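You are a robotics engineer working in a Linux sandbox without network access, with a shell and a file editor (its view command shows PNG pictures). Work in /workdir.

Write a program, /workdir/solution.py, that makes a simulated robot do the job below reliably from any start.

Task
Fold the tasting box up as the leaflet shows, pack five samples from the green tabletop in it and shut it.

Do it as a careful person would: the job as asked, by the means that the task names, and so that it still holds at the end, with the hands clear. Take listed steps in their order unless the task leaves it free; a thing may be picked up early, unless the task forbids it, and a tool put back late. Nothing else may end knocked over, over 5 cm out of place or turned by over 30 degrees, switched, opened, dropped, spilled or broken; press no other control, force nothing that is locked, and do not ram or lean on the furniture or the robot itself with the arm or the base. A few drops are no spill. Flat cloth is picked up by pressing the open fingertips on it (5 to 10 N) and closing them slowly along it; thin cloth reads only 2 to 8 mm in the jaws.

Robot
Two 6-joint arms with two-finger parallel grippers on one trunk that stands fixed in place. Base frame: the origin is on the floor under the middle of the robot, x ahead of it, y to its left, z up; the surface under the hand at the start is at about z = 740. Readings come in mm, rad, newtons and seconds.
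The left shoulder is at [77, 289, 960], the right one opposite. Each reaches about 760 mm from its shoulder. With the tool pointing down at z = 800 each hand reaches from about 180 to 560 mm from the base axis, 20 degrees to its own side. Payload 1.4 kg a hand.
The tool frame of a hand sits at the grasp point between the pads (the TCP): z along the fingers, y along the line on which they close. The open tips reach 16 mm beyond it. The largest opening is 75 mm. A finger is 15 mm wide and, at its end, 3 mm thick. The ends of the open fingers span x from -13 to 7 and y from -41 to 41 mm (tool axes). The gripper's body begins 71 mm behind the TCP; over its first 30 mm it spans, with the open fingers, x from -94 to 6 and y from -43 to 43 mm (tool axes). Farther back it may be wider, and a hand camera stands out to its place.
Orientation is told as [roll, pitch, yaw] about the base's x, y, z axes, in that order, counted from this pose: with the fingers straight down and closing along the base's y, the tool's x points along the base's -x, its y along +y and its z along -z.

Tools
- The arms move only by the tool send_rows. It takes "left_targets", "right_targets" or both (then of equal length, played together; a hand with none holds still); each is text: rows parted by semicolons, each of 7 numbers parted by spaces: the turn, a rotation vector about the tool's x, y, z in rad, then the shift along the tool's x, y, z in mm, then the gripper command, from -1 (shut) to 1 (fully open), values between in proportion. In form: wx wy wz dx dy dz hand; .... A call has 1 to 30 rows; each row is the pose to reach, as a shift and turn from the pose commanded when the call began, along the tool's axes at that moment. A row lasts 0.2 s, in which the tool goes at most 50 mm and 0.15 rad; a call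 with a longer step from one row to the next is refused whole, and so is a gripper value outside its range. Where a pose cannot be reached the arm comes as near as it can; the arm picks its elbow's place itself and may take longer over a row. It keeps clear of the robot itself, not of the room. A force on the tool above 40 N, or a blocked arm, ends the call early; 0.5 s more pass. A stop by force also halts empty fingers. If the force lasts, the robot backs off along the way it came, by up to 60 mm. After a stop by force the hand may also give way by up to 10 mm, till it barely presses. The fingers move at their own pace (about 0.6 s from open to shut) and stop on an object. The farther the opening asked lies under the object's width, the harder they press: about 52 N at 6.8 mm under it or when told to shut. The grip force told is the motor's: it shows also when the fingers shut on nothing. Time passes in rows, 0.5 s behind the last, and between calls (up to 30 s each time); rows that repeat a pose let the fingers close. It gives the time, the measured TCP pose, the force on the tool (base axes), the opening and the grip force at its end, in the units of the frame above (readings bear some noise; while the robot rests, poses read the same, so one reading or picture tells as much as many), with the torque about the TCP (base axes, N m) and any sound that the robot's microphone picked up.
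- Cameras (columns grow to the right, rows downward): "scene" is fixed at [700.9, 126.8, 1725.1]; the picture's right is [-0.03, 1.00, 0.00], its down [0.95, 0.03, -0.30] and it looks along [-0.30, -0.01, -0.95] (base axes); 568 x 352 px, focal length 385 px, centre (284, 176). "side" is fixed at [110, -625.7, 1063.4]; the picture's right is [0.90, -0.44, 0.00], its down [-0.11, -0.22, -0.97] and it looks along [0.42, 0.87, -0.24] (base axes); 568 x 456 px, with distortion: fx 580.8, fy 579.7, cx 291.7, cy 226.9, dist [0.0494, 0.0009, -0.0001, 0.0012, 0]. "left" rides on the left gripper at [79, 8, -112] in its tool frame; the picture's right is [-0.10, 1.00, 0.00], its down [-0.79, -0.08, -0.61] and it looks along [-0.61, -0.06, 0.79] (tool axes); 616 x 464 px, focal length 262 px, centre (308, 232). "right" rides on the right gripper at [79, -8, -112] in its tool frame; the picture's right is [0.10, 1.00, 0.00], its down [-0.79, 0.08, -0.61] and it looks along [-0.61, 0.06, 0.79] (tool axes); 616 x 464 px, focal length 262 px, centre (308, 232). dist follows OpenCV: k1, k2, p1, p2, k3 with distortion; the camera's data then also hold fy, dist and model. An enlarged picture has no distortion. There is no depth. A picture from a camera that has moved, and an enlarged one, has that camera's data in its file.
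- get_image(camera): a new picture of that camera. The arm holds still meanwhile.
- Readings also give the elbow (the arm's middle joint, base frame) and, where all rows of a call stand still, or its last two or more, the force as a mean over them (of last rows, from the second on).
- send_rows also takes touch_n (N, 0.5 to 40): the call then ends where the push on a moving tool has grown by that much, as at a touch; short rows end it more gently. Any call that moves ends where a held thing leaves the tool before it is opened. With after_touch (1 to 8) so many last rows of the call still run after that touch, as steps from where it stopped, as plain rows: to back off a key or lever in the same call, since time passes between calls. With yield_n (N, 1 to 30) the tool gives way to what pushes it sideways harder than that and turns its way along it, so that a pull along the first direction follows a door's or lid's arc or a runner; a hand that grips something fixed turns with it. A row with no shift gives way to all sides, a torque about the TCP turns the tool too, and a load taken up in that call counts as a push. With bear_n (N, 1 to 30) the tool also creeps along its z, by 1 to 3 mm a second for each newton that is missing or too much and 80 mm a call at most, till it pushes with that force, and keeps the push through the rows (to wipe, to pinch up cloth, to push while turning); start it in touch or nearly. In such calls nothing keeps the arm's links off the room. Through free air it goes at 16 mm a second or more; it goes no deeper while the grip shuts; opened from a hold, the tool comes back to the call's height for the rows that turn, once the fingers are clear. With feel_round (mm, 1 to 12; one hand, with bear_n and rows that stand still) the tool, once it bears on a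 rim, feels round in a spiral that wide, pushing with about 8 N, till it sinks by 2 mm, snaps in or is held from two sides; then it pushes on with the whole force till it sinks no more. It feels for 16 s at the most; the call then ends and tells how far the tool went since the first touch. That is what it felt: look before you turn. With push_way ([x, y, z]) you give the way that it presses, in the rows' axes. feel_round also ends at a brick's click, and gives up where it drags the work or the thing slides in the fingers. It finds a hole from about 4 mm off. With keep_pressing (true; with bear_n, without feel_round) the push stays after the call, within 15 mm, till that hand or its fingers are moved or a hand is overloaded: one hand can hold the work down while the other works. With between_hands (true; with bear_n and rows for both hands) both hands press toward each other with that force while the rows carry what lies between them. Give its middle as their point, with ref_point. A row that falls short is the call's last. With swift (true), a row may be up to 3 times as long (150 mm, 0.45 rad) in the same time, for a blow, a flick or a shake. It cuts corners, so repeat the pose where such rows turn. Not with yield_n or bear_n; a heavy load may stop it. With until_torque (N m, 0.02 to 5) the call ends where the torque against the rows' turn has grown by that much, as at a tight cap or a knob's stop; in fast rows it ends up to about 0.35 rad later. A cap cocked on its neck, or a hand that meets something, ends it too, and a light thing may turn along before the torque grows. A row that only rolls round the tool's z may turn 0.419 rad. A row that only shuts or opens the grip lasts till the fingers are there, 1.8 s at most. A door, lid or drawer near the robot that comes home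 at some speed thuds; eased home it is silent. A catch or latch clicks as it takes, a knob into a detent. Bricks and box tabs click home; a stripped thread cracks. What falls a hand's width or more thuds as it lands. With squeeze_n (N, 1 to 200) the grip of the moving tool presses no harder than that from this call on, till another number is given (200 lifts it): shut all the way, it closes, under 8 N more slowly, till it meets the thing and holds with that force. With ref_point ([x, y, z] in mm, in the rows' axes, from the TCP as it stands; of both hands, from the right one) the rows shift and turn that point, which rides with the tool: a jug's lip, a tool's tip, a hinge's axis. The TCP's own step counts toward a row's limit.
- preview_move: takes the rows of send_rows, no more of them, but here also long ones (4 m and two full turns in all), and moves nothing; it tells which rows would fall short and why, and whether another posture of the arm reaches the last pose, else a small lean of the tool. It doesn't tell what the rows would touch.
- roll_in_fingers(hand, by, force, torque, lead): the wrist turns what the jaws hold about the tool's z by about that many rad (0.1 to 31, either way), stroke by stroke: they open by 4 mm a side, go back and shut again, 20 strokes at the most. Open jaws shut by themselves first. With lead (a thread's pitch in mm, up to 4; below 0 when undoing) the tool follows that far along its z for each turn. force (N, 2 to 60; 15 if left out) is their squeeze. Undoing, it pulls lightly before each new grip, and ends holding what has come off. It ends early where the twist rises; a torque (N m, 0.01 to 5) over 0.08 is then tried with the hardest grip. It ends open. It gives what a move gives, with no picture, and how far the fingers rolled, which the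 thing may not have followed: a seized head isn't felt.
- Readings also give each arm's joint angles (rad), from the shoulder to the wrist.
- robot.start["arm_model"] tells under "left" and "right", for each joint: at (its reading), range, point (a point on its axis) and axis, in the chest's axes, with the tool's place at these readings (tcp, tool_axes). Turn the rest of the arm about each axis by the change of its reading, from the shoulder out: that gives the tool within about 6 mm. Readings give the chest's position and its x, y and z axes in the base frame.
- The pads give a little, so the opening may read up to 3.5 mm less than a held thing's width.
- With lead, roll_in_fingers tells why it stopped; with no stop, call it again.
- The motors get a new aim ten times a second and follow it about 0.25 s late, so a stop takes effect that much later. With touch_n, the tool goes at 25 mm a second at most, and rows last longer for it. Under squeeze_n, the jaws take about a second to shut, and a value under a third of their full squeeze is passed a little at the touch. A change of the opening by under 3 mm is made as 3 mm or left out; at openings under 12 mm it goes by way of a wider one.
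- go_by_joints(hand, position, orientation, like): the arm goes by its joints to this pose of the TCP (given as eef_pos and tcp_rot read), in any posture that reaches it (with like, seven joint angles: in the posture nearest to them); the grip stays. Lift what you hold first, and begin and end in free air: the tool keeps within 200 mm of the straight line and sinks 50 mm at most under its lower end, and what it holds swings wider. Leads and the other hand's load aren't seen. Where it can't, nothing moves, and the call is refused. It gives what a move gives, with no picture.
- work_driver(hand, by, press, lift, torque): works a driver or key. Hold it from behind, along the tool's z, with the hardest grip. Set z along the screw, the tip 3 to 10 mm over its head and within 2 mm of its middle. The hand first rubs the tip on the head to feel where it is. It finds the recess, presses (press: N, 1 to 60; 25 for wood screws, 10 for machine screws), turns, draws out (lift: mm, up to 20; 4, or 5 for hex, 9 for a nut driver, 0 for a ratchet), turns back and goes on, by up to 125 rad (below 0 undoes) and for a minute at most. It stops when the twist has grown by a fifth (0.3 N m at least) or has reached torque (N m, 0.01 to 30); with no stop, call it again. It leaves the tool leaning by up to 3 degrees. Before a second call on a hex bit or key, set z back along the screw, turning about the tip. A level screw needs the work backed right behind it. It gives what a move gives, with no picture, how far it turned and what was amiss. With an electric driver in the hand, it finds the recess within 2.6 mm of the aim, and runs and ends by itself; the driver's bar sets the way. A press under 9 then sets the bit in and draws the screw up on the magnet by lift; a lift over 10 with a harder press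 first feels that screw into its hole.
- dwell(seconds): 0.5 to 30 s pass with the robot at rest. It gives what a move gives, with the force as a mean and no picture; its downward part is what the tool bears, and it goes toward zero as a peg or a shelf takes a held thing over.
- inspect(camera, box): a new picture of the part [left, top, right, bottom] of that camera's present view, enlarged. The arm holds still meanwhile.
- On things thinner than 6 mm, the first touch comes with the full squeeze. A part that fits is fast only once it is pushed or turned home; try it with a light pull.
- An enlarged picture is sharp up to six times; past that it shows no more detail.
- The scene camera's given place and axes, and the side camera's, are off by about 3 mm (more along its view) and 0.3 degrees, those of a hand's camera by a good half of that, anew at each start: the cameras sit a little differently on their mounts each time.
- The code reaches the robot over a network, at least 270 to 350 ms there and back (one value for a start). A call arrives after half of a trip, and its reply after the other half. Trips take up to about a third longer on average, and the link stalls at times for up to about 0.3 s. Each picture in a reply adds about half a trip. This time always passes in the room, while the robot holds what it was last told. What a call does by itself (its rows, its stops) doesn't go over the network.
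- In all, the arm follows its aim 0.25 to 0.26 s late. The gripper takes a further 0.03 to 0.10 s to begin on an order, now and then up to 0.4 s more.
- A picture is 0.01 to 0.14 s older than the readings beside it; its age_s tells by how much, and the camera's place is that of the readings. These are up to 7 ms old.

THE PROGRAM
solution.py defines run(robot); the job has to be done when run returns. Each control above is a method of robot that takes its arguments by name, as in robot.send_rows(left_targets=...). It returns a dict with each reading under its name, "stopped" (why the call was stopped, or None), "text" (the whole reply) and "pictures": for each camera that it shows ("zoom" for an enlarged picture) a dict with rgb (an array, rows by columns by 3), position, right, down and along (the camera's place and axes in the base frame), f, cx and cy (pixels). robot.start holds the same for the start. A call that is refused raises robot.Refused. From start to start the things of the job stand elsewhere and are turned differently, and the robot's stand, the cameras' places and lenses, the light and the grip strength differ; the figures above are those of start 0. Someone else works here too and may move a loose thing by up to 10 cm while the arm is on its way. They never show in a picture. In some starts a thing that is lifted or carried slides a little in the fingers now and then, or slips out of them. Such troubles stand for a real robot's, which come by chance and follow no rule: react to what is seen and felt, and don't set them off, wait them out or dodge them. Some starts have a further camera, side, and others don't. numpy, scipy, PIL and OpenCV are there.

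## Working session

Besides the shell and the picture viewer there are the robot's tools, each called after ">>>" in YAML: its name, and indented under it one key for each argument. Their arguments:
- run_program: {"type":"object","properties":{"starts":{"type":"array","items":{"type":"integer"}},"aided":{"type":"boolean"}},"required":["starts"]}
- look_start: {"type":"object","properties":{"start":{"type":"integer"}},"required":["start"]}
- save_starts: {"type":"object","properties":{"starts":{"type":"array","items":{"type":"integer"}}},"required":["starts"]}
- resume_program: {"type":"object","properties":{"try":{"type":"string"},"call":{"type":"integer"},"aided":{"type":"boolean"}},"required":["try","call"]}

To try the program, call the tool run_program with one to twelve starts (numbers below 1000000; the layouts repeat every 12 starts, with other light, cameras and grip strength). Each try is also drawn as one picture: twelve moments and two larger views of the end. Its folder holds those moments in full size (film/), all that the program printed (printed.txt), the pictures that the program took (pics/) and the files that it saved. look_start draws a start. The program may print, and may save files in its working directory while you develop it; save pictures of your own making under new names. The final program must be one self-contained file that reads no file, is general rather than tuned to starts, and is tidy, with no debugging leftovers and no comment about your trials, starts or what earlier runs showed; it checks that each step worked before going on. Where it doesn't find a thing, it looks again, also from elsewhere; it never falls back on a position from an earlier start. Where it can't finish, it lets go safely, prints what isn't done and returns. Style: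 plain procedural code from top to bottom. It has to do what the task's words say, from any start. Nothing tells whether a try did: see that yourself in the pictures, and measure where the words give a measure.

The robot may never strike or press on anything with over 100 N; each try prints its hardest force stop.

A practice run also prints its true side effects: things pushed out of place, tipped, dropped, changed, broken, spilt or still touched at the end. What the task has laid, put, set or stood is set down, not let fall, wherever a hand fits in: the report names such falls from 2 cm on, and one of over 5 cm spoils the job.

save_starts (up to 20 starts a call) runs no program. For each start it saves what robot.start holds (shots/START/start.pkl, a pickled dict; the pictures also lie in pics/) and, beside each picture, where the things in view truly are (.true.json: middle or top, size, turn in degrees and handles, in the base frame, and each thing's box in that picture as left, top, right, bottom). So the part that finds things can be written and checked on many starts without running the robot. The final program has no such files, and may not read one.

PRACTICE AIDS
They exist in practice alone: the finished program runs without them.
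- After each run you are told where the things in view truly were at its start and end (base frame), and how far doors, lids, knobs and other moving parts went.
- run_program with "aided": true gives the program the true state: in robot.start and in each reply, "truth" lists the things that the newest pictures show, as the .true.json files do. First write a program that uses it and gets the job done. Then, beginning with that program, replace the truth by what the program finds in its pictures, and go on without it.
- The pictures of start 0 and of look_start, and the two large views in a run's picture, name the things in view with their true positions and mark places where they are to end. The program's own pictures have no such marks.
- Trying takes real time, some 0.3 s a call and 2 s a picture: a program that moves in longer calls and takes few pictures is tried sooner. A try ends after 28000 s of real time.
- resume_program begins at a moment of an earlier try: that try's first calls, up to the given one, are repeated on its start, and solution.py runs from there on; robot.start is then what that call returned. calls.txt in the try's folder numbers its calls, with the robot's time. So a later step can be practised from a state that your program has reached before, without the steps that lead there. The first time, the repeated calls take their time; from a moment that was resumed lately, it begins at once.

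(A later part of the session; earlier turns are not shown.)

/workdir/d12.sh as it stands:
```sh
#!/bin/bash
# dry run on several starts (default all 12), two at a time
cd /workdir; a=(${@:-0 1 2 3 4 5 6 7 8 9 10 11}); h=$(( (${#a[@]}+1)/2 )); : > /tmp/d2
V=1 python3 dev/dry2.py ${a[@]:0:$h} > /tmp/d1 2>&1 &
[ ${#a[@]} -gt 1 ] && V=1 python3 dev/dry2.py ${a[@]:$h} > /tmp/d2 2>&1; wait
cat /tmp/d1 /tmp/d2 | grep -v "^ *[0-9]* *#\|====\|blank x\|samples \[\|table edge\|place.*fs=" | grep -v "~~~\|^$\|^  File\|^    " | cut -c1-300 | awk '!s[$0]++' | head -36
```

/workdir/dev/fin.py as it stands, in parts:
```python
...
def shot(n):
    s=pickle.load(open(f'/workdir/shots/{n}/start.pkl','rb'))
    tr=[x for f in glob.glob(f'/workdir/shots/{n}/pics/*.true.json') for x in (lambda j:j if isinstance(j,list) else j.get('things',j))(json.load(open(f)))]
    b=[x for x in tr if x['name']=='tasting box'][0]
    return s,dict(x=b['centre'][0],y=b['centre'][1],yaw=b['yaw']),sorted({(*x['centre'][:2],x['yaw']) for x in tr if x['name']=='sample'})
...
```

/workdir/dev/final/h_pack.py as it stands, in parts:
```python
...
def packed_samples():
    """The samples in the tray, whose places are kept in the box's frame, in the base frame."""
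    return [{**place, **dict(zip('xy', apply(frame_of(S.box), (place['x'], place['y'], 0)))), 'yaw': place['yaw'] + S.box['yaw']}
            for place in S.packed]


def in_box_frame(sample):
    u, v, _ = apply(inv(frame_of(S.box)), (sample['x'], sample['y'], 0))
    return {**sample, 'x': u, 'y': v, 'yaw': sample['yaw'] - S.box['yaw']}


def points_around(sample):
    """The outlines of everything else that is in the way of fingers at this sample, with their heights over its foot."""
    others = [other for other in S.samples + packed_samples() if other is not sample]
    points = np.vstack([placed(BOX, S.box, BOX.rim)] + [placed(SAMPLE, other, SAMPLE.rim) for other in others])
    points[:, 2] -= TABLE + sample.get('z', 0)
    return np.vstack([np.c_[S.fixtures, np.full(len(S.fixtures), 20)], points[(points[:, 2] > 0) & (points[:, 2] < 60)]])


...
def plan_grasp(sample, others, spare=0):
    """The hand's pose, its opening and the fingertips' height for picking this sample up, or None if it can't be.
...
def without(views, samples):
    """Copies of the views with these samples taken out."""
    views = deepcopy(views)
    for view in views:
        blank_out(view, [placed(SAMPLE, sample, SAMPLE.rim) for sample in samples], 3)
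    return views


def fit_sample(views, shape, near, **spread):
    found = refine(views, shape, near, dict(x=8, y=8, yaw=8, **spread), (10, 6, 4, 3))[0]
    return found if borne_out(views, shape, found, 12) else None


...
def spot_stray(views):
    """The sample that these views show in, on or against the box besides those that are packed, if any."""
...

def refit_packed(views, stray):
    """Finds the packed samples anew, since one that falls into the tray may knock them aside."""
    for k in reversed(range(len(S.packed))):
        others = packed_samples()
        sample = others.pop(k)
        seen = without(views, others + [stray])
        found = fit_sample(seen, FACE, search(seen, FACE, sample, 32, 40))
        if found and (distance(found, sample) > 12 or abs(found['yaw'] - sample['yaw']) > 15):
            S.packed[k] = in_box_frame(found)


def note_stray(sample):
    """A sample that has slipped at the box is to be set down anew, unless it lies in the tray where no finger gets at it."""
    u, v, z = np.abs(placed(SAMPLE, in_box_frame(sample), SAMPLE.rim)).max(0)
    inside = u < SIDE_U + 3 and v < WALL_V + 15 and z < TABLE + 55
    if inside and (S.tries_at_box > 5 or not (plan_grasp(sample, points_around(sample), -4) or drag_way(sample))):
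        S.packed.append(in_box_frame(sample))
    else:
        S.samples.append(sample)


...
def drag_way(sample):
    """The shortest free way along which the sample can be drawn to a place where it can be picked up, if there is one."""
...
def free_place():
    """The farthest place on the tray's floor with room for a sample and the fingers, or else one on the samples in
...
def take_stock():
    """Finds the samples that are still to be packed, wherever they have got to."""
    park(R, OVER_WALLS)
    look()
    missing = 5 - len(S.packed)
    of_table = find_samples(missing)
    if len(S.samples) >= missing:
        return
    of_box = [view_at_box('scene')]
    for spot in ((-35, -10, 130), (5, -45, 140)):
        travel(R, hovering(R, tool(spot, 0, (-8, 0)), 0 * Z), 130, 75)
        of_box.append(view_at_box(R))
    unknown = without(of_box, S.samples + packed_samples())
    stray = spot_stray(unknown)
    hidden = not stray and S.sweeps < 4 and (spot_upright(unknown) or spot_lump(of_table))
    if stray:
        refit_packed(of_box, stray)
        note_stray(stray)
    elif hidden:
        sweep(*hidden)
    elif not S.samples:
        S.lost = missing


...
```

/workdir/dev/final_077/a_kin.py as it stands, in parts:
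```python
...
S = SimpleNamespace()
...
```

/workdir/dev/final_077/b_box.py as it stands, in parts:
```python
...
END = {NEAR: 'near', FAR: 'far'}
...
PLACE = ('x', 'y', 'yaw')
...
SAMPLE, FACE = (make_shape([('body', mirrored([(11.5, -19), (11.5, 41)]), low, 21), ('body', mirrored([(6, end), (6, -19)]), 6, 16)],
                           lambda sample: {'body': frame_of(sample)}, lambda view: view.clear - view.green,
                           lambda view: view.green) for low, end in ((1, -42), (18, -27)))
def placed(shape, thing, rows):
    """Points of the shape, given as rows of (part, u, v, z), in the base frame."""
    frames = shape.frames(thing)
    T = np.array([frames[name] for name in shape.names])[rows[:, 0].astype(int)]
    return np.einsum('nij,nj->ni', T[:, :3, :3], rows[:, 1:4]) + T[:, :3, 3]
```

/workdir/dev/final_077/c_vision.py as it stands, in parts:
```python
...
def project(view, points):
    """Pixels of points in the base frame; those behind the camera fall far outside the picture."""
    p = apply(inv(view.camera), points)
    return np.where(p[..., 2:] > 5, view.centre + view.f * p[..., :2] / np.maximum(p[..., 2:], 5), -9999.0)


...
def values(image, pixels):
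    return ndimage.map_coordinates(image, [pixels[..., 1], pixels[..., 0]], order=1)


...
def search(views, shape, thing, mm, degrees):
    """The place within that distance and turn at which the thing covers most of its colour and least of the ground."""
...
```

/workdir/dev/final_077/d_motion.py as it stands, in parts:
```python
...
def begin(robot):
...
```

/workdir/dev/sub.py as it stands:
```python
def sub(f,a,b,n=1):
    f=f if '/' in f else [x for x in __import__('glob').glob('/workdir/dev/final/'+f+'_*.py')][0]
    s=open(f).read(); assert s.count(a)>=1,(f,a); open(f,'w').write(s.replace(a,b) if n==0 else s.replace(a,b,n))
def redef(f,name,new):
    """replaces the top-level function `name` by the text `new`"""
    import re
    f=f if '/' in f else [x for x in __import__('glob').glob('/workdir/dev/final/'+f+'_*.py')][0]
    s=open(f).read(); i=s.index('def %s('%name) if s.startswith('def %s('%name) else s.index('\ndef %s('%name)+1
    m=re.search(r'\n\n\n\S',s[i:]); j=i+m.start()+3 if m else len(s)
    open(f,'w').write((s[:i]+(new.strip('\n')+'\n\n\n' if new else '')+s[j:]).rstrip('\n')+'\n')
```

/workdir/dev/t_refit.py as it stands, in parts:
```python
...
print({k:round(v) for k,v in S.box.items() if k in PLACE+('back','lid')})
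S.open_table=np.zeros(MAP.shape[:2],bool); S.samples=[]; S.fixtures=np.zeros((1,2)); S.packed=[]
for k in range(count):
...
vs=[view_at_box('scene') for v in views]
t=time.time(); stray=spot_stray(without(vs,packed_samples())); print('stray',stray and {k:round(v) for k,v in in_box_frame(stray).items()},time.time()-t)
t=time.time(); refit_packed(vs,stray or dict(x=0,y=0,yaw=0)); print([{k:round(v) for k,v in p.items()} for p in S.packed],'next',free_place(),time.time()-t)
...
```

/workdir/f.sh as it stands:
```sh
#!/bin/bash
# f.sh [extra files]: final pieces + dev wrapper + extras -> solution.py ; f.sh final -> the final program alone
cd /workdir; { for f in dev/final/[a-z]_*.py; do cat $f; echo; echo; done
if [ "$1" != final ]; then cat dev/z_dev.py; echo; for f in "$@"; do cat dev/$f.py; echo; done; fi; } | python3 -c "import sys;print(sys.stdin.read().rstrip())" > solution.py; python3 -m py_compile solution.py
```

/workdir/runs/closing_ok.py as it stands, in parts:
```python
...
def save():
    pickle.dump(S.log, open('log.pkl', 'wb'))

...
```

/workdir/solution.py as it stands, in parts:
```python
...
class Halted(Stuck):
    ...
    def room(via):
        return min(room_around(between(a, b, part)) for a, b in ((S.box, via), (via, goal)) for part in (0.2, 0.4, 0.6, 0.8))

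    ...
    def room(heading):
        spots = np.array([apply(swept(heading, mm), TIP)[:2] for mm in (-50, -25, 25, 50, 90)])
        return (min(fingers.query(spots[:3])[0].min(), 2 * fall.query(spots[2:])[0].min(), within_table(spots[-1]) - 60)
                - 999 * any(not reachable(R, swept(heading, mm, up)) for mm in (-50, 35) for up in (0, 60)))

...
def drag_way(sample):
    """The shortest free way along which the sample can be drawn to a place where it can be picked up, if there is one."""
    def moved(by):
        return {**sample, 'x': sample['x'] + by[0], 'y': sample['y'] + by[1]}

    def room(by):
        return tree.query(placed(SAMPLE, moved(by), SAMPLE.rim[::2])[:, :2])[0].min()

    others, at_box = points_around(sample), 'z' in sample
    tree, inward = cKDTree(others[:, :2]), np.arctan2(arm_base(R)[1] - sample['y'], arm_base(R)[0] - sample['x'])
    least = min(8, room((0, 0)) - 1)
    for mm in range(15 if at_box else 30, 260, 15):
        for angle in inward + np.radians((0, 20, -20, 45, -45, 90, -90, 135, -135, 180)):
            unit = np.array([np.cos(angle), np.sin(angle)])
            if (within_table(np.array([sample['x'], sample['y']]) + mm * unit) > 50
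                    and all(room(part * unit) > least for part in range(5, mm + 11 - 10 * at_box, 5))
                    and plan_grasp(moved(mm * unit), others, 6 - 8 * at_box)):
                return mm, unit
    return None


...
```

View /tmp/m.png

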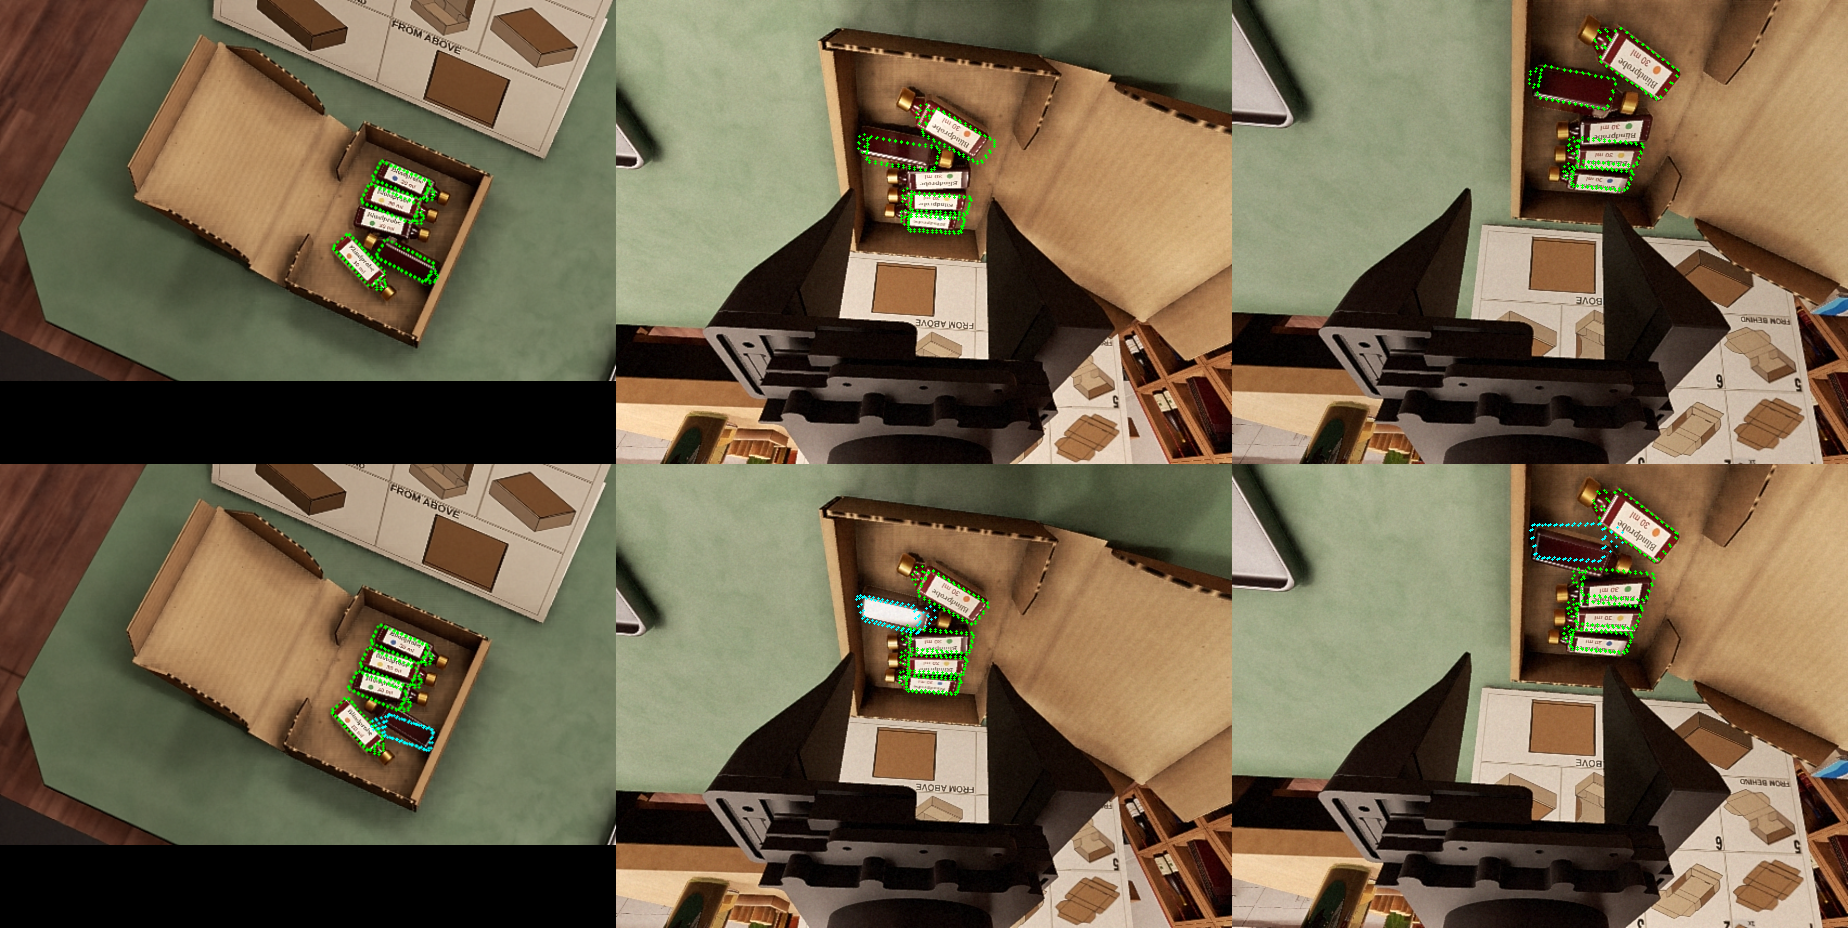

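```bash
cd /workdir; python3 - <<'E'
exec(open('dev/sub.py').read())
import re
p='dev/final/h_pack.py'; s=open(p).read()
a=s.index('def refit_packed'); b=s.index('def note_stray')
s=s[:a]+'''def refit_packed(views):
    """Finds those packed samples anew that no longer lie where they were put: one that falls may knock them aside."""
    for k in range(len(S.packed)):
        others = packed_samples()
        sample = others.pop(k)
        points = placed(FACE, sample, FACE.inside)
        floor, clear = (sum(values(getattr(view, image), project(view, points)).sum() for view in views)
                        for image in ('green', 'clear'))
        if floor > 0.35 * clear:
            seen = without(views, others + S.samples)
            S.packed[k] = in_box_frame(fit_sample(seen, FACE, search(seen, FACE, sample, 32, 40)) or sample)


'''+s[b:]
s=s.replace('''    unknown = without(of_box, S.samples + packed_samples())
''','''    refit_packed(of_box)
    unknown = without(of_box, S.samples + packed_samples())
''').replace('''        refit_packed(of_box, stray)
''','')
open(p,'w').write(s)
p='dev/t_refit.py'; s=open(p).read()
a=s.index('t=time.time(); stray'); b=s.index('ims=[]')
s=s[:a]+'''for sample in packed_samples():
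    P=placed(FACE,sample,FACE.inside); print(len(P),[round(values(v.green,project(v,P)).sum()/max(1e-6,values(v.clear,project(v,P)).sum()),2) for v in vs],end=' | ')
refit_packed(vs); print('\\n',[{k:round(v) for k,v in p.items()} for p in S.packed],'next',free_place())
stray=spot_stray(without(vs,packed_samples())); print('stray',stray and {k:round(v) for k,v in in_box_frame(stray).items()}, stray and plan_grasp(stray,points_around(stray),-4) is not None)
'''+s[b:]
s=s.replace("S.open_table=","s0=shot(0)[0]; begin(SimpleNamespace(start=s0)); S.open_table=")
open(p,'w').write(s)
E
python3 dev/t_refit.py 077_start1019 4 461 463 466 >/tmp/o1 2>&1 & python3 dev/t_refit.py 077_start1019 4 487 489 491 >/tmp/o2 2>&1; wait; cat /tmp/o1 /tmp/o2
for s in 1012 1013 1014 1015 1016 1017 1018 1020 1021 1022 1023; do n=$(ls runs/077_start$s/pics | grep zoom.png | tail -3 | head -1 | cut -d_ -f1); echo "== $s $n"; python3 dev/t_refit.py 077_start$s 5 $((10#$n)) 2>&1 | tail -3 | cut -c1-260; done
```

```text
{'back': 37, 'lid': 1, 'x': 421, 'y': 86, 'yaw': 0}
nominal [62, 33, 4, -25] next (-54, np.float64(3.0))
42 [np.float32(0.08), np.float32(0.34), np.float32(0.06)] | 42 [np.float32(0.07), np.float32(0.14), np.float32(0.05)] | 42 [np.float32(0.22), np.float32(0.16), np.float32(0.19)] | 42 [np.float32(0.34), np.float32(0.43), np.float32(0.3)] | 
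 [{'x': 62, 'y': 2, 'z': 3, 'yaw': 0}, {'x': 33, 'y': 2, 'z': 3, 'yaw': 0}, {'x': 4, 'y': 2, 'z': 3, 'yaw': 0}, {'x': -43, 'y': 7, 'z': 3, 'yaw': -23}] next (36, np.float64(24.0))
stray {'x': -22, 'y': -35, 'z': 13, 'yaw': 1, 'tilt': 22} True
{'back': 37, 'lid': 1, 'x': 421, 'y': 86, 'yaw': 0}
nominal [62, 33, 4, -25] next (-54, np.float64(3.0))
42 [np.float32(0.07), np.float32(0.1), np.float32(0.04)] | 42 [np.float32(0.08), np.float32(0.05), np.float32(0.04)] | 42 [np.float32(0.21), np.float32(0.12), np.float32(0.22)] | 42 [np.float32(0.42), np.float32(0.35), np.float32(0.42)] | 
 [{'x': 62, 'y': 2, 'z': 3, 'yaw': 0}, {'x': 33, 'y': 2, 'z': 3, 'yaw': 0}, {'x': 4, 'y': 2, 'z': 3, 'yaw': 0}, {'x': -44, 'y': 7, 'z': 3, 'yaw': -23}] next (36, np.float64(24.0))
stray {'x': -16, 'y': -20, 'z': 1, 'yaw': 173, 'tilt': -4} False
== 1012 449
42 [np.float32(0.12)] | 42 [np.float32(0.09)] | 42 [np.float32(0.15)] | 42 [np.float32(0.31)] | 42 [np.float32(0.07)] | 
 [{'x': 62, 'y': 2, 'z': 3, 'yaw': 0}, {'x': 33, 'y': 2, 'z': 3, 'yaw': 0}, {'x': 4, 'y': 2, 'z': 3, 'yaw': 0}, {'x': -25, 'y': 2, 'z': 3, 'yaw': 0}, {'x': -54, 'y': 2, 'z': 3, 'yaw': 0}] next (36, np.float64(24.0))
stray None None
== 1013 472
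42 [np.float32(0.0)] | 42 [np.float32(0.13)] | 42 [np.float32(0.29)] | 42 [np.float32(0.19)] | 42 [np.float32(0.13)] | 
 [{'x': 62, 'y': 2, 'z': 3, 'yaw': 0}, {'x': 33, 'y': 2, 'z': 3, 'yaw': 0}, {'x': 4, 'y': 2, 'z': 3, 'yaw': 0}, {'x': -25, 'y': 2, 'z': 3, 'yaw': 0}, {'x': -54, 'y': 2, 'z': 3, 'yaw': 0}] next (36, np.float64(24.0))
stray None None
== 1014 473
42 [np.float32(0.14)] | 42 [np.float32(0.26)] | 42 [np.float32(0.19)] | 42 [np.float32(0.22)] | 42 [np.float32(0.19)] | 
 [{'x': 62, 'y': 2, 'z': 3, 'yaw': 0}, {'x': 33, 'y': 2, 'z': 3, 'yaw': 0}, {'x': 4, 'y': 2, 'z': 3, 'yaw': 0}, {'x': -25, 'y': 2, 'z': 3, 'yaw': 0}, {'x': -54, 'y': 2, 'z': 3, 'yaw': 0}] next (36, np.float64(24.0))
stray {'x': 81, 'y': -5, 'z': 41, 'yaw': 191, 'tilt': 40} False
== 1015 470
42 [np.float32(0.25)] | 42 [np.float32(0.04)] | 42 [np.float32(0.29)] | 42 [np.float32(0.21)] | 42 [np.float32(0.15)] | 
 [{'x': 62, 'y': 2, 'z': 3, 'yaw': 0}, {'x': 33, 'y': 2, 'z': 3, 'yaw': 0}, {'x': 4, 'y': 2, 'z': 3, 'yaw': 0}, {'x': -25, 'y': 2, 'z': 3, 'yaw': 0}, {'x': -54, 'y': 2, 'z': 3, 'yaw': 0}] next (36, np.float64(24.0))
stray {'x': 64, 'y': -10, 'z': 24, 'yaw': 3, 'tilt': -6} False
== 1016 510
42 [np.float32(0.03)] | 42 [np.float32(0.14)] | 42 [np.float32(0.04)] | 42 [np.float32(0.18)] | 42 [np.float32(0.2)] | 
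 [{'x': 62, 'y': 2, 'z': 3, 'yaw': 0}, {'x': 33, 'y': 2, 'z': 3, 'yaw': 0}, {'x': 4, 'y': 2, 'z': 3, 'yaw': 0}, {'x': -25, 'y': 2, 'z': 3, 'yaw': 0}, {'x': -54, 'y': 2, 'z': 3, 'yaw': 0}] next (36, np.float64(24.0))
stray None None
== 1017 520
42 [np.float32(0.25)] | 42 [np.float32(0.09)] | 42 [np.float32(0.08)] | 42 [np.float32(0.31)] | 42 [np.float32(0.05)] | 
 [{'x': 62, 'y': 2, 'z': 3, 'yaw': 0}, {'x': 33, 'y': 2, 'z': 3, 'yaw': 0}, {'x': 4, 'y': 2, 'z': 3, 'yaw': 0}, {'x': -25, 'y': 2, 'z': 3, 'yaw': 0}, {'x': -54, 'y': 2, 'z': 3, 'yaw': 0}] next (36, np.float64(24.0))
stray None None
== 1018 477
42 [np.float32(0.31)] | 42 [np.float32(0.2)] | 42 [np.float32(0.38)] | 42 [np.float32(0.46)] | 42 [np.float32(0.1)] | 
 [{'x': 62, 'y': 2, 'z': 3, 'yaw': 0}, {'x': 33, 'y': 2, 'z': 3, 'yaw': 0}, {'x': 17, 'y': -5, 'z': 3, 'yaw': 9}, {'x': -25, 'y': 2, 'z': 3, 'yaw': 0}, {'x': -54, 'y': 2, 'z': 3, 'yaw': 0}] next (36, np.float64(24.0))
stray {'x': -19, 'y': -8, 'z': 24, 'yaw': 357, 'tilt': -1} True
== 1020 445
42 [np.float32(0.28)] | 42 [np.float32(0.08)] | 42 [np.float32(0.17)] | 42 [np.float32(0.24)] | 42 [np.float32(0.0)] | 
 [{'x': 62, 'y': 2, 'z': 3, 'yaw': 0}, {'x': 33, 'y': 2, 'z': 3, 'yaw': 0}, {'x': 4, 'y': 2, 'z': 3, 'yaw': 0}, {'x': -25, 'y': 2, 'z': 3, 'yaw': 0}, {'x': -54, 'y': 2, 'z': 3, 'yaw': 0}] next (36, np.float64(24.0))
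stray None None
== 1021 439
42 [np.float32(0.31)] | 42 [np.float32(0.2)] | 42 [np.float32(0.26)] | 42 [np.float32(0.18)] | 42 [np.float32(0.05)] | 
 [{'x': 62, 'y': 2, 'z': 3, 'yaw': 0}, {'x': 33, 'y': 2, 'z': 3, 'yaw': 0}, {'x': 4, 'y': 2, 'z': 3, 'yaw': 0}, {'x': -25, 'y': 2, 'z': 3, 'yaw': 0}, {'x': -54, 'y': 2, 'z': 3, 'yaw': 0}] next (36, np.float64(24.0))
stray None None
== 1022 491
42 [np.float32(0.02)] | 42 [np.float32(0.03)] | 42 [np.float32(0.12)] | 42 [np.float32(0.12)] | 42 [np.float32(0.21)] | 
 [{'x': 62, 'y': 2, 'z': 3, 'yaw': 0}, {'x': 33, 'y': 2, 'z': 3, 'yaw': 0}, {'x': 4, 'y': 2, 'z': 3, 'yaw': 0}, {'x': -25, 'y': 2, 'z': 3, 'yaw': 0}, {'x': -54, 'y': 2, 'z': 3, 'yaw': 0}] next (36, np.float64(24.0))
stray None None
== 1023 530
42 [np.float32(0.25)] | 42 [np.float32(0.26)] | 42 [np.float32(0.13)] | 42 [np.float32(0.36)] | 42 [np.float32(0.0)] | 
 [{'x': 62, 'y': 2, 'z': 3, 'yaw': 0}, {'x': 33, 'y': 2, 'z': 3, 'yaw': 0}, {'x': 4, 'y': 2, 'z': 3, 'yaw': 0}, {'x': -15, 'y': 8, 'z': 3, 'yaw': 4}, {'x': -54, 'y': 2, 'z': 3, 'yaw': 0}] next (36, np.float64(24.0))
stray None None
```

```bash
cd /workdir; python3 - <<'E'
p='dev/final/h_pack.py'; s=open(p).read()
a=s.index('def refit_packed'); b=s.index('def note_stray')
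s=s[:a]+'''def bare(views, sample):
    """The share of this sample's face in which the views show card instead."""
    points = placed(FACE, sample, FACE.inside)
    card, seen = np.sum([[values(image, project(view, points)).sum() for image in (view.green, view.clear)] for view in views], 0)
    return (card + 1) / (seen + 1)


def refit_packed(views):
    """Finds the packed samples anew, near their places or else farther off: one that falls may knock them aside."""
    for k in range(len(S.packed)):
        others = packed_samples()
        sample = others.pop(k)
        seen = without(views, others + S.samples)
        for mm, degrees in ((8, 9), (32, 40)):
            found = search(seen, FACE, sample, mm, degrees)
            if bare(views, found) < 0.2:
                S.packed[k] = in_box_frame(found)
                break


'''+s[b:]
open(p,'w').write(s)
p='dev/t_refit.py'; s=open(p).read()
a=s.index('for sample in packed_samples():\n    P='); b=s.index('stray=spot')
s=s[:a]+'''_b=bare
def bare(v,x):
    r=_b(v,x); print('%.2f'%r,end=' '); return r
refit_packed(vs); print(' ',[tuple(round(p[k]) for k in PLACE) for p in S.packed],'next',free_place()[0])
'''+s[b:]
open(p,'w').write(s)
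E
python3 dev/t_refit.py 077_start1019 4 461 463 466 >/tmp/o1 2>&1 & python3 dev/t_refit.py 077_start1019 4 487 489 491 >/tmp/o2 2>&1; wait; cat /tmp/o1 /tmp/o2
for s in 1012 1013 1014 1015 1016 1017 1018 1020 1021 1022 1023; do n=$(ls runs/077_start$s/pics | grep zoom.png | tail -3 | head -1 | cut -d_ -f1); echo "== $s $n"; python3 dev/t_refit.py 077_start$s 5 $((10#$n)) 2>&1 | tail -2 | cut -c1-260; done
python3 -c "
from PIL import Image
a,b=Image.open('/tmp/r_1019_461.png'),Image.open('/tmp/r_1019_487.png'); M=Image.new('RGB',(a.width,a.height*2)); M.paste(a,(0,0)); M.paste(b,(0,a.height)); M.save('/tmp/m.png')"
```

```text
{'back': 37, 'lid': 1, 'x': 421, 'y': 86, 'yaw': 0}
nominal [62, 33, 4, -25] next (-54, np.float64(3.0))
0.12 0.08 0.14 0.24 0.08   [(60, -4, 0), (31, 0, 6), (2, -2, -9), (-44, 7, -23)] next 36
stray {'x': -22, 'y': -19, 'z': 23, 'yaw': 178, 'tilt': -24} False
{'back': 37, 'lid': 1, 'x': 421, 'y': 86, 'yaw': 0}
nominal [62, 33, 4, -25] next (-54, np.float64(3.0))
0.02 0.05 0.12 0.28 0.05   [(62, -2, 0), (31, 0, 6), (2, 0, -9), (-46, 5, -24)] next 36
stray {'x': -20, 'y': -16, 'z': 20, 'yaw': 177, 'tilt': -27} False
== 1012 449
0.05 0.06 0.10 0.04 0.06   [(66, -2, 6), (35, 0, 9), (4, -2, 9), (-17, 0, 9), (-54, 0, 3)] next 36
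stray None None
== 1013 472
0.03 0.15 0.07 0.05 0.07   [(62, 2, 0), (33, 2, 0), (10, 4, 6), (-19, 2, 6), (-56, 4, 0)] next 36
stray None None
== 1014 473
0.02 0.03 0.03 0.02 0.02   [(70, 6, 6), (41, -2, 0), (12, 0, 6), (-17, -2, 9), (-56, 2, 3)] next 36
stray None None
== 1015 470
0.05 0.07 0.04 0.05 0.03   [(70, -4, 9), (33, 2, 3), (12, 2, 6), (-19, 0, 6), (-56, 2, 0)] next 36
stray None None
== 1016 510
0.02 0.03 0.04 0.02 0.02   [(64, 4, 3), (37, 4, 6), (8, 0, 3), (-19, 4, 9), (-56, -4, 3)] next 36
stray None None
== 1017 520
0.08 0.10 0.07 0.05 0.07   [(68, -2, 6), (35, 6, 3), (4, 4, 6), (-19, 2, 6), (-54, 4, 3)] next 36
stray None None
== 1018 477
0.04 0.13 0.17 0.19 0.10   [(68, -6, 0), (37, -4, 9), (12, -4, 3), (-17, -2, 6), (-54, -4, 0)] next 36
stray None None
== 1020 445
0.02 0.02 0.04 0.03 0.02   [(70, 0, 6), (39, 2, 3), (10, 2, 6), (-19, 4, 6), (-54, 0, 0)] next 36
stray None None
== 1021 439
0.02 0.03 0.06 0.03 0.03   [(70, 2, 9), (39, 2, 3), (10, 4, 6), (-21, 0, 3), (-56, 2, 0)] next 36
stray None None
== 1022 491
0.02 0.07 0.06 0.04 0.03   [(64, 4, 3), (33, 0, 9), (8, 2, 6), (-23, 4, 6), (-56, 2, 0)] next 36
stray None None
== 1023 530
0.02 0.02 0.06 0.03 0.02   [(68, -2, 3), (39, 4, 3), (6, 8, 6), (-17, 8, 3), (-54, 2, 0)] next 36
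stray None None
```

View /tmp/m.png

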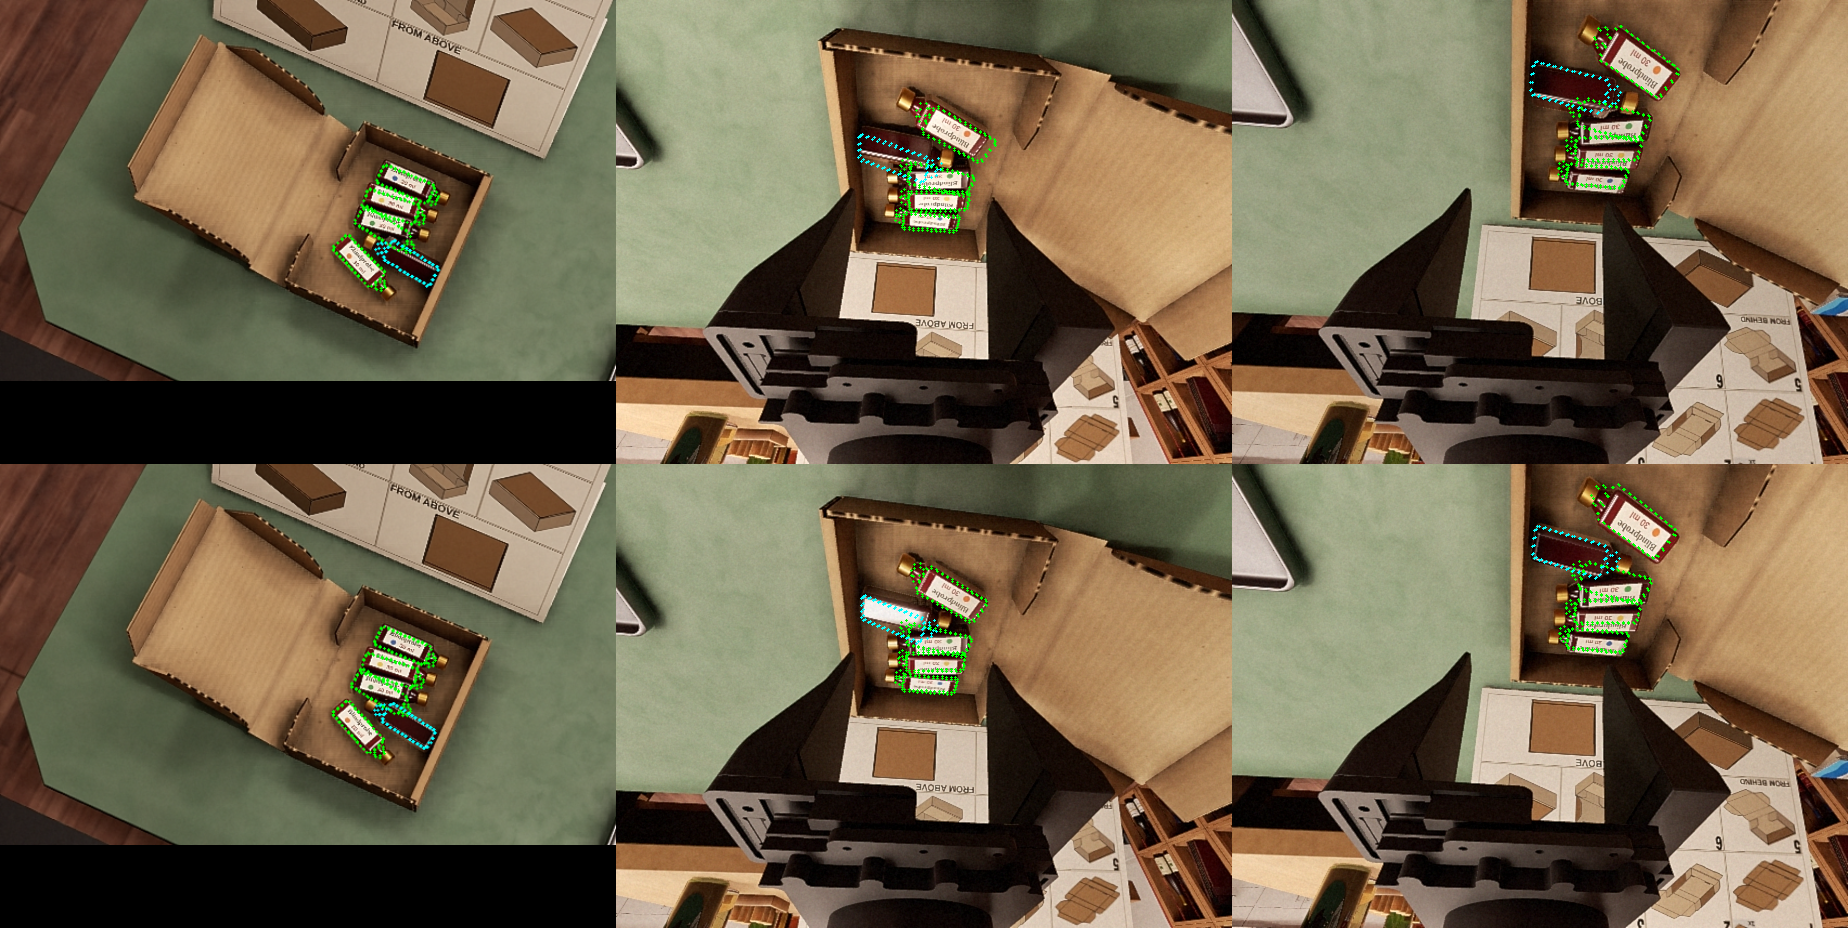

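```bash
cd /workdir; python3 - <<'E'
p='dev/final/h_pack.py'; s=open(p).read()
a=s.index('def refit_packed'); b=s.index('def note_stray')
s=s[:a]+'''def refit_packed(views):
    """The packed samples as the views show them. Notes the new place of each that a falling one has knocked aside."""
    samples = packed_samples()
    for k, sample in enumerate(samples):
        seen = without(views, samples[:k] + samples[k + 1:] + S.samples)
        near, aside = search(seen, FACE, sample, 8, 9), search(seen, FACE, sample, 32, 40)
        if bare(views, near) < 0.2:
            samples[k] = near
        elif bare(views, aside) < 0.2:
            samples[k], S.packed[k] = aside, in_box_frame(aside)
    return samples


'''+s[b:]
s=s.replace('''    refit_packed(of_box)
    unknown = without(of_box, S.samples + packed_samples())
''','''    unknown = without(of_box, S.samples + refit_packed(of_box))
''')
open(p,'w').write(s)
p='dev/t_refit.py'; s=open(p).read()
s=s.replace("refit_packed(vs); print","RF=refit_packed(vs); print").replace("without(vs,packed_samples())","without(vs,RF)").replace("stray and plan_grasp(stray,points_around(stray),-4) is not None)","stray and (plan_grasp(stray,points_around(stray),-4) is not None, drag_way(stray)))").replace("S.fixtures=","S.table=np.array([[[200,-500]],[[800,-500]],[[800,500]],[[200,500]]],np.float32); S.fixtures=")
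open(p,'w').write(s)
E
python3 dev/t_refit.py 077_start1019 4 461 463 466 >/tmp/o1 2>&1 & python3 dev/t_refit.py 077_start1019 4 487 489 491 >/tmp/o2 2>&1; wait; cat /tmp/o1 /tmp/o2
for s in 1014 1015 1018; do n=$(ls runs/077_start$s/pics | grep zoom.png | tail -3 | head -1 | cut -d_ -f1); echo "== $s $n"; python3 dev/t_refit.py 077_start$s 5 $((10#$n)) 2>&1 | tail -2 | cut -c1-260; done
echo "4 claimed, 5 there:"; for s in 1012 1014 1018 1021; do n=$(ls runs/077_start$s/pics | grep zoom.png | tail -3 | head -1 | cut -d_ -f1); python3 dev/t_refit.py 077_start$s 4 $((10#$n)) 2>&1 | tail -1 | cut -c1-260; done
./f.sh; ./d12.sh 3 7; grep -c "reached END" /tmp/d1 /tmp/d2; diff dev/final_077/h_pack.py dev/final/h_pack.py
```

```text
{'back': 37, 'lid': 1, 'x': 421, 'y': 86, 'yaw': 0}
nominal [62, 33, 4, -25] next (-54, np.float64(3.0))
0.12 0.08 0.14 0.24 0.08   [(62, 2, 0), (33, 2, 0), (4, 2, 0), (-44, 7, -23)] next 36
stray {'x': -18, 'y': -22, 'z': 1, 'yaw': 178, 'tilt': -3} (False, None)
{'back': 37, 'lid': 1, 'x': 421, 'y': 86, 'yaw': 0}
nominal [62, 33, 4, -25] next (-54, np.float64(3.0))
0.02 0.05 0.12 0.28 0.05   [(62, 2, 0), (33, 2, 0), (4, 2, 0), (-46, 5, -24)] next 36
stray {'x': -16, 'y': -21, 'z': 1, 'yaw': 175, 'tilt': -3} (False, (90, array([-0.4 , -0.92])))
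== 1014 473
0.02 0.03 0.03 0.02 0.02   [(62, 2, 0), (33, 2, 0), (4, 2, 0), (-25, 2, 0), (-54, 2, 0)] next 36
stray None None
== 1015 470
0.05 0.07 0.04 0.05 0.03   [(62, 2, 0), (33, 2, 0), (4, 2, 0), (-25, 2, 0), (-54, 2, 0)] next 36
stray None None
== 1018 477
0.04 0.13 0.17 0.19 0.10   [(62, 2, 0), (33, 2, 0), (4, 2, 0), (-25, 2, 0), (-54, 2, 0)] next 36
stray None None
4 claimed, 5 there:
stray {'x': -54, 'y': 0, 'z': 2, 'yaw': 2, 'tilt': 0} (False, (15, array([-0.62, -0.78])))
stray {'x': -58, 'y': 4, 'z': 0, 'yaw': 1, 'tilt': 3} (True, (15, array([-0.28, -0.96])))
stray {'x': -54, 'y': 11, 'z': 14, 'yaw': 356, 'tilt': 27} (False, (15, array([-0.62, -0.78])))
stray {'x': -56, 'y': 0, 'z': 2, 'yaw': 2, 'tilt': -2} (False, (15, array([-0.31, -0.95])))
reached END rs#4 tei#91 ff#127 rbw#144 fwaf#164 ps#200 sl#264 wall 25
== start 3 time 783 calls 280 pics 11 cpu 25 {}
   5 place x=425 y=210 yaw=16 room 29
 674 drag way (165, array([-0.9, -0.4]))
reached END rs#4 tei#87 ff#118 rbw#134 fwaf#154 ps#190 sl#238 wall 21
== start 7 time 727 calls 254 pics 10 cpu 21 {('turn_ears_in', 'right leaflet'): (6, 89)}
/tmp/d1:1
/tmp/d2:1
50c50
<     """A view of the box and the open table without the known samples, in which all is ground but red glass and pale labels."""
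---
>     """A view of the box and the open table in which all is ground but red glass and pale labels."""
58d57
<     blank_out(view, [placed(SAMPLE, sample, SAMPLE.rim) for sample in S.samples + packed_samples()], 3)
61a61,68
> def without(views, samples):
>     """Copies of the views with these samples taken out."""
>     views = deepcopy(views)
>     for view in views:
>         blank_out(view, [placed(SAMPLE, sample, SAMPLE.rim) for sample in samples], 3)
>     return views
> 
> 
132a140,159
> def bare(views, sample):
>     """The share of this sample's face in which the views show card instead."""
>     points = placed(FACE, sample, FACE.inside)
>     card, seen = np.sum([[values(image, project(view, points)).sum() for image in (view.green, view.clear)] for view in views], 0)
>     return (card + 1) / (seen + 1)
> 
> 
> def refit_packed(views):
>     """The packed samples as the views show them. Notes the new place of each that a falling one has knocked aside."""
>     samples = packed_samples()
>     for k, sample in enumerate(samples):
>         seen = without(views, samples[:k] + samples[k + 1:] + S.samples)
>         near, aside = search(seen, FACE, sample, 8, 9), search(seen, FACE, sample, 32, 40)
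>         if bare(views, near) < 0.2:
>             samples[k] = near
>         elif bare(views, aside) < 0.2:
>             samples[k], S.packed[k] = aside, in_box_frame(aside)
>     return samples
> 
> 
245c272,273
<     """The farthest place in the tray with room for a sample and the fingers, and how high the samples lie there."""
---
>     """The farthest place on the tray's floor with room for a sample and the fingers, or else one on the samples in
>     the middle of their row, from where it can't slide into the way of a wing. Also the height of that place."""
252c280
<     u = min(range(62, -62, -1), key=lambda u: round(height(u) / 12))
---
>     u = min(range(62, -62, -1), key=lambda u: (round(height(u) / 12), abs(u - 36) * (height(u) > 12)))
299,300c327,329
<     stray = spot_stray(of_box)
<     hidden = not stray and S.sweeps < 4 and (spot_upright(of_box) or spot_lump(of_table))
---
>     unknown = without(of_box, S.samples + refit_packed(of_box))
>     stray = spot_stray(unknown)
>     hidden = not stray and S.sweeps < 4 and (spot_upright(unknown) or spot_lump(of_table))
```

```bash
cd /workdir; python3 - <<'E'
exec(open('dev/sub.py').read())
sub('h', "    least = min(8, room((0, 0)) - 1)\n", "    least = np.clip(room((0, 0)) - 1, 2.5 * at_box, 8)\n")
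E
python3 dev/t_refit.py 077_start1019 4 461 463 466 >/tmp/o1 2>&1 & python3 dev/t_refit.py 077_start1019 4 487 489 491 >/tmp/o2 2>&1; wait; tail -qn1 /tmp/o1 /tmp/o2
for s in 1012 1014 1021; do n=$(ls runs/077_start$s/pics | grep zoom.png | tail -3 | head -1 | cut -d_ -f1); python3 dev/t_refit.py 077_start$s 4 $((10#$n)) 2>&1 | tail -1 | cut -c1-260; done
./f.sh; ./d12.sh 3 4; grep -c "reached END" /tmp/d1 /tmp/d2
./f.sh final; cp -r dev/final dev/final_078; cp solution.py solution_078.py; grep -n "open(\|pickle\|truth\|imwrite\|\.save(" solution.py; python3 -m pyflakes solution.py 2>&1 | head; awk 'length>132' solution.py | wc -l
```

```text
stray {'x': -18, 'y': -22, 'z': 1, 'yaw': 178, 'tilt': -3} (False, None)
stray {'x': -16, 'y': -21, 'z': 1, 'yaw': 175, 'tilt': -3} (False, None)
stray {'x': -54, 'y': 0, 'z': 2, 'yaw': 2, 'tilt': 0} (False, (15, array([-0.62, -0.78])))
stray {'x': -58, 'y': 4, 'z': 0, 'yaw': 1, 'tilt': 3} (True, (15, array([-0.28, -0.96])))
stray {'x': -56, 'y': 0, 'z': 2, 'yaw': 2, 'tilt': -2} (False, (15, array([-0.31, -0.95])))
reached END rs#4 tei#91 ff#127 rbw#144 fwaf#164 ps#200 sl#264 wall 26
== start 3 time 783 calls 280 pics 11 cpu 26 {}
   5 place x=425 y=210 yaw=16 room 29
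 674 drag way (165, array([-0.9, -0.4]))
reached END rs#4 tei#87 ff#118 rbw#134 fwaf#154 ps#190 sl#238 wall 22
== start 4 time 730 calls 254 pics 10 cpu 22 {}
/tmp/d1:1
/tmp/d2:1
python3.13: No module named pyflakes
1
```

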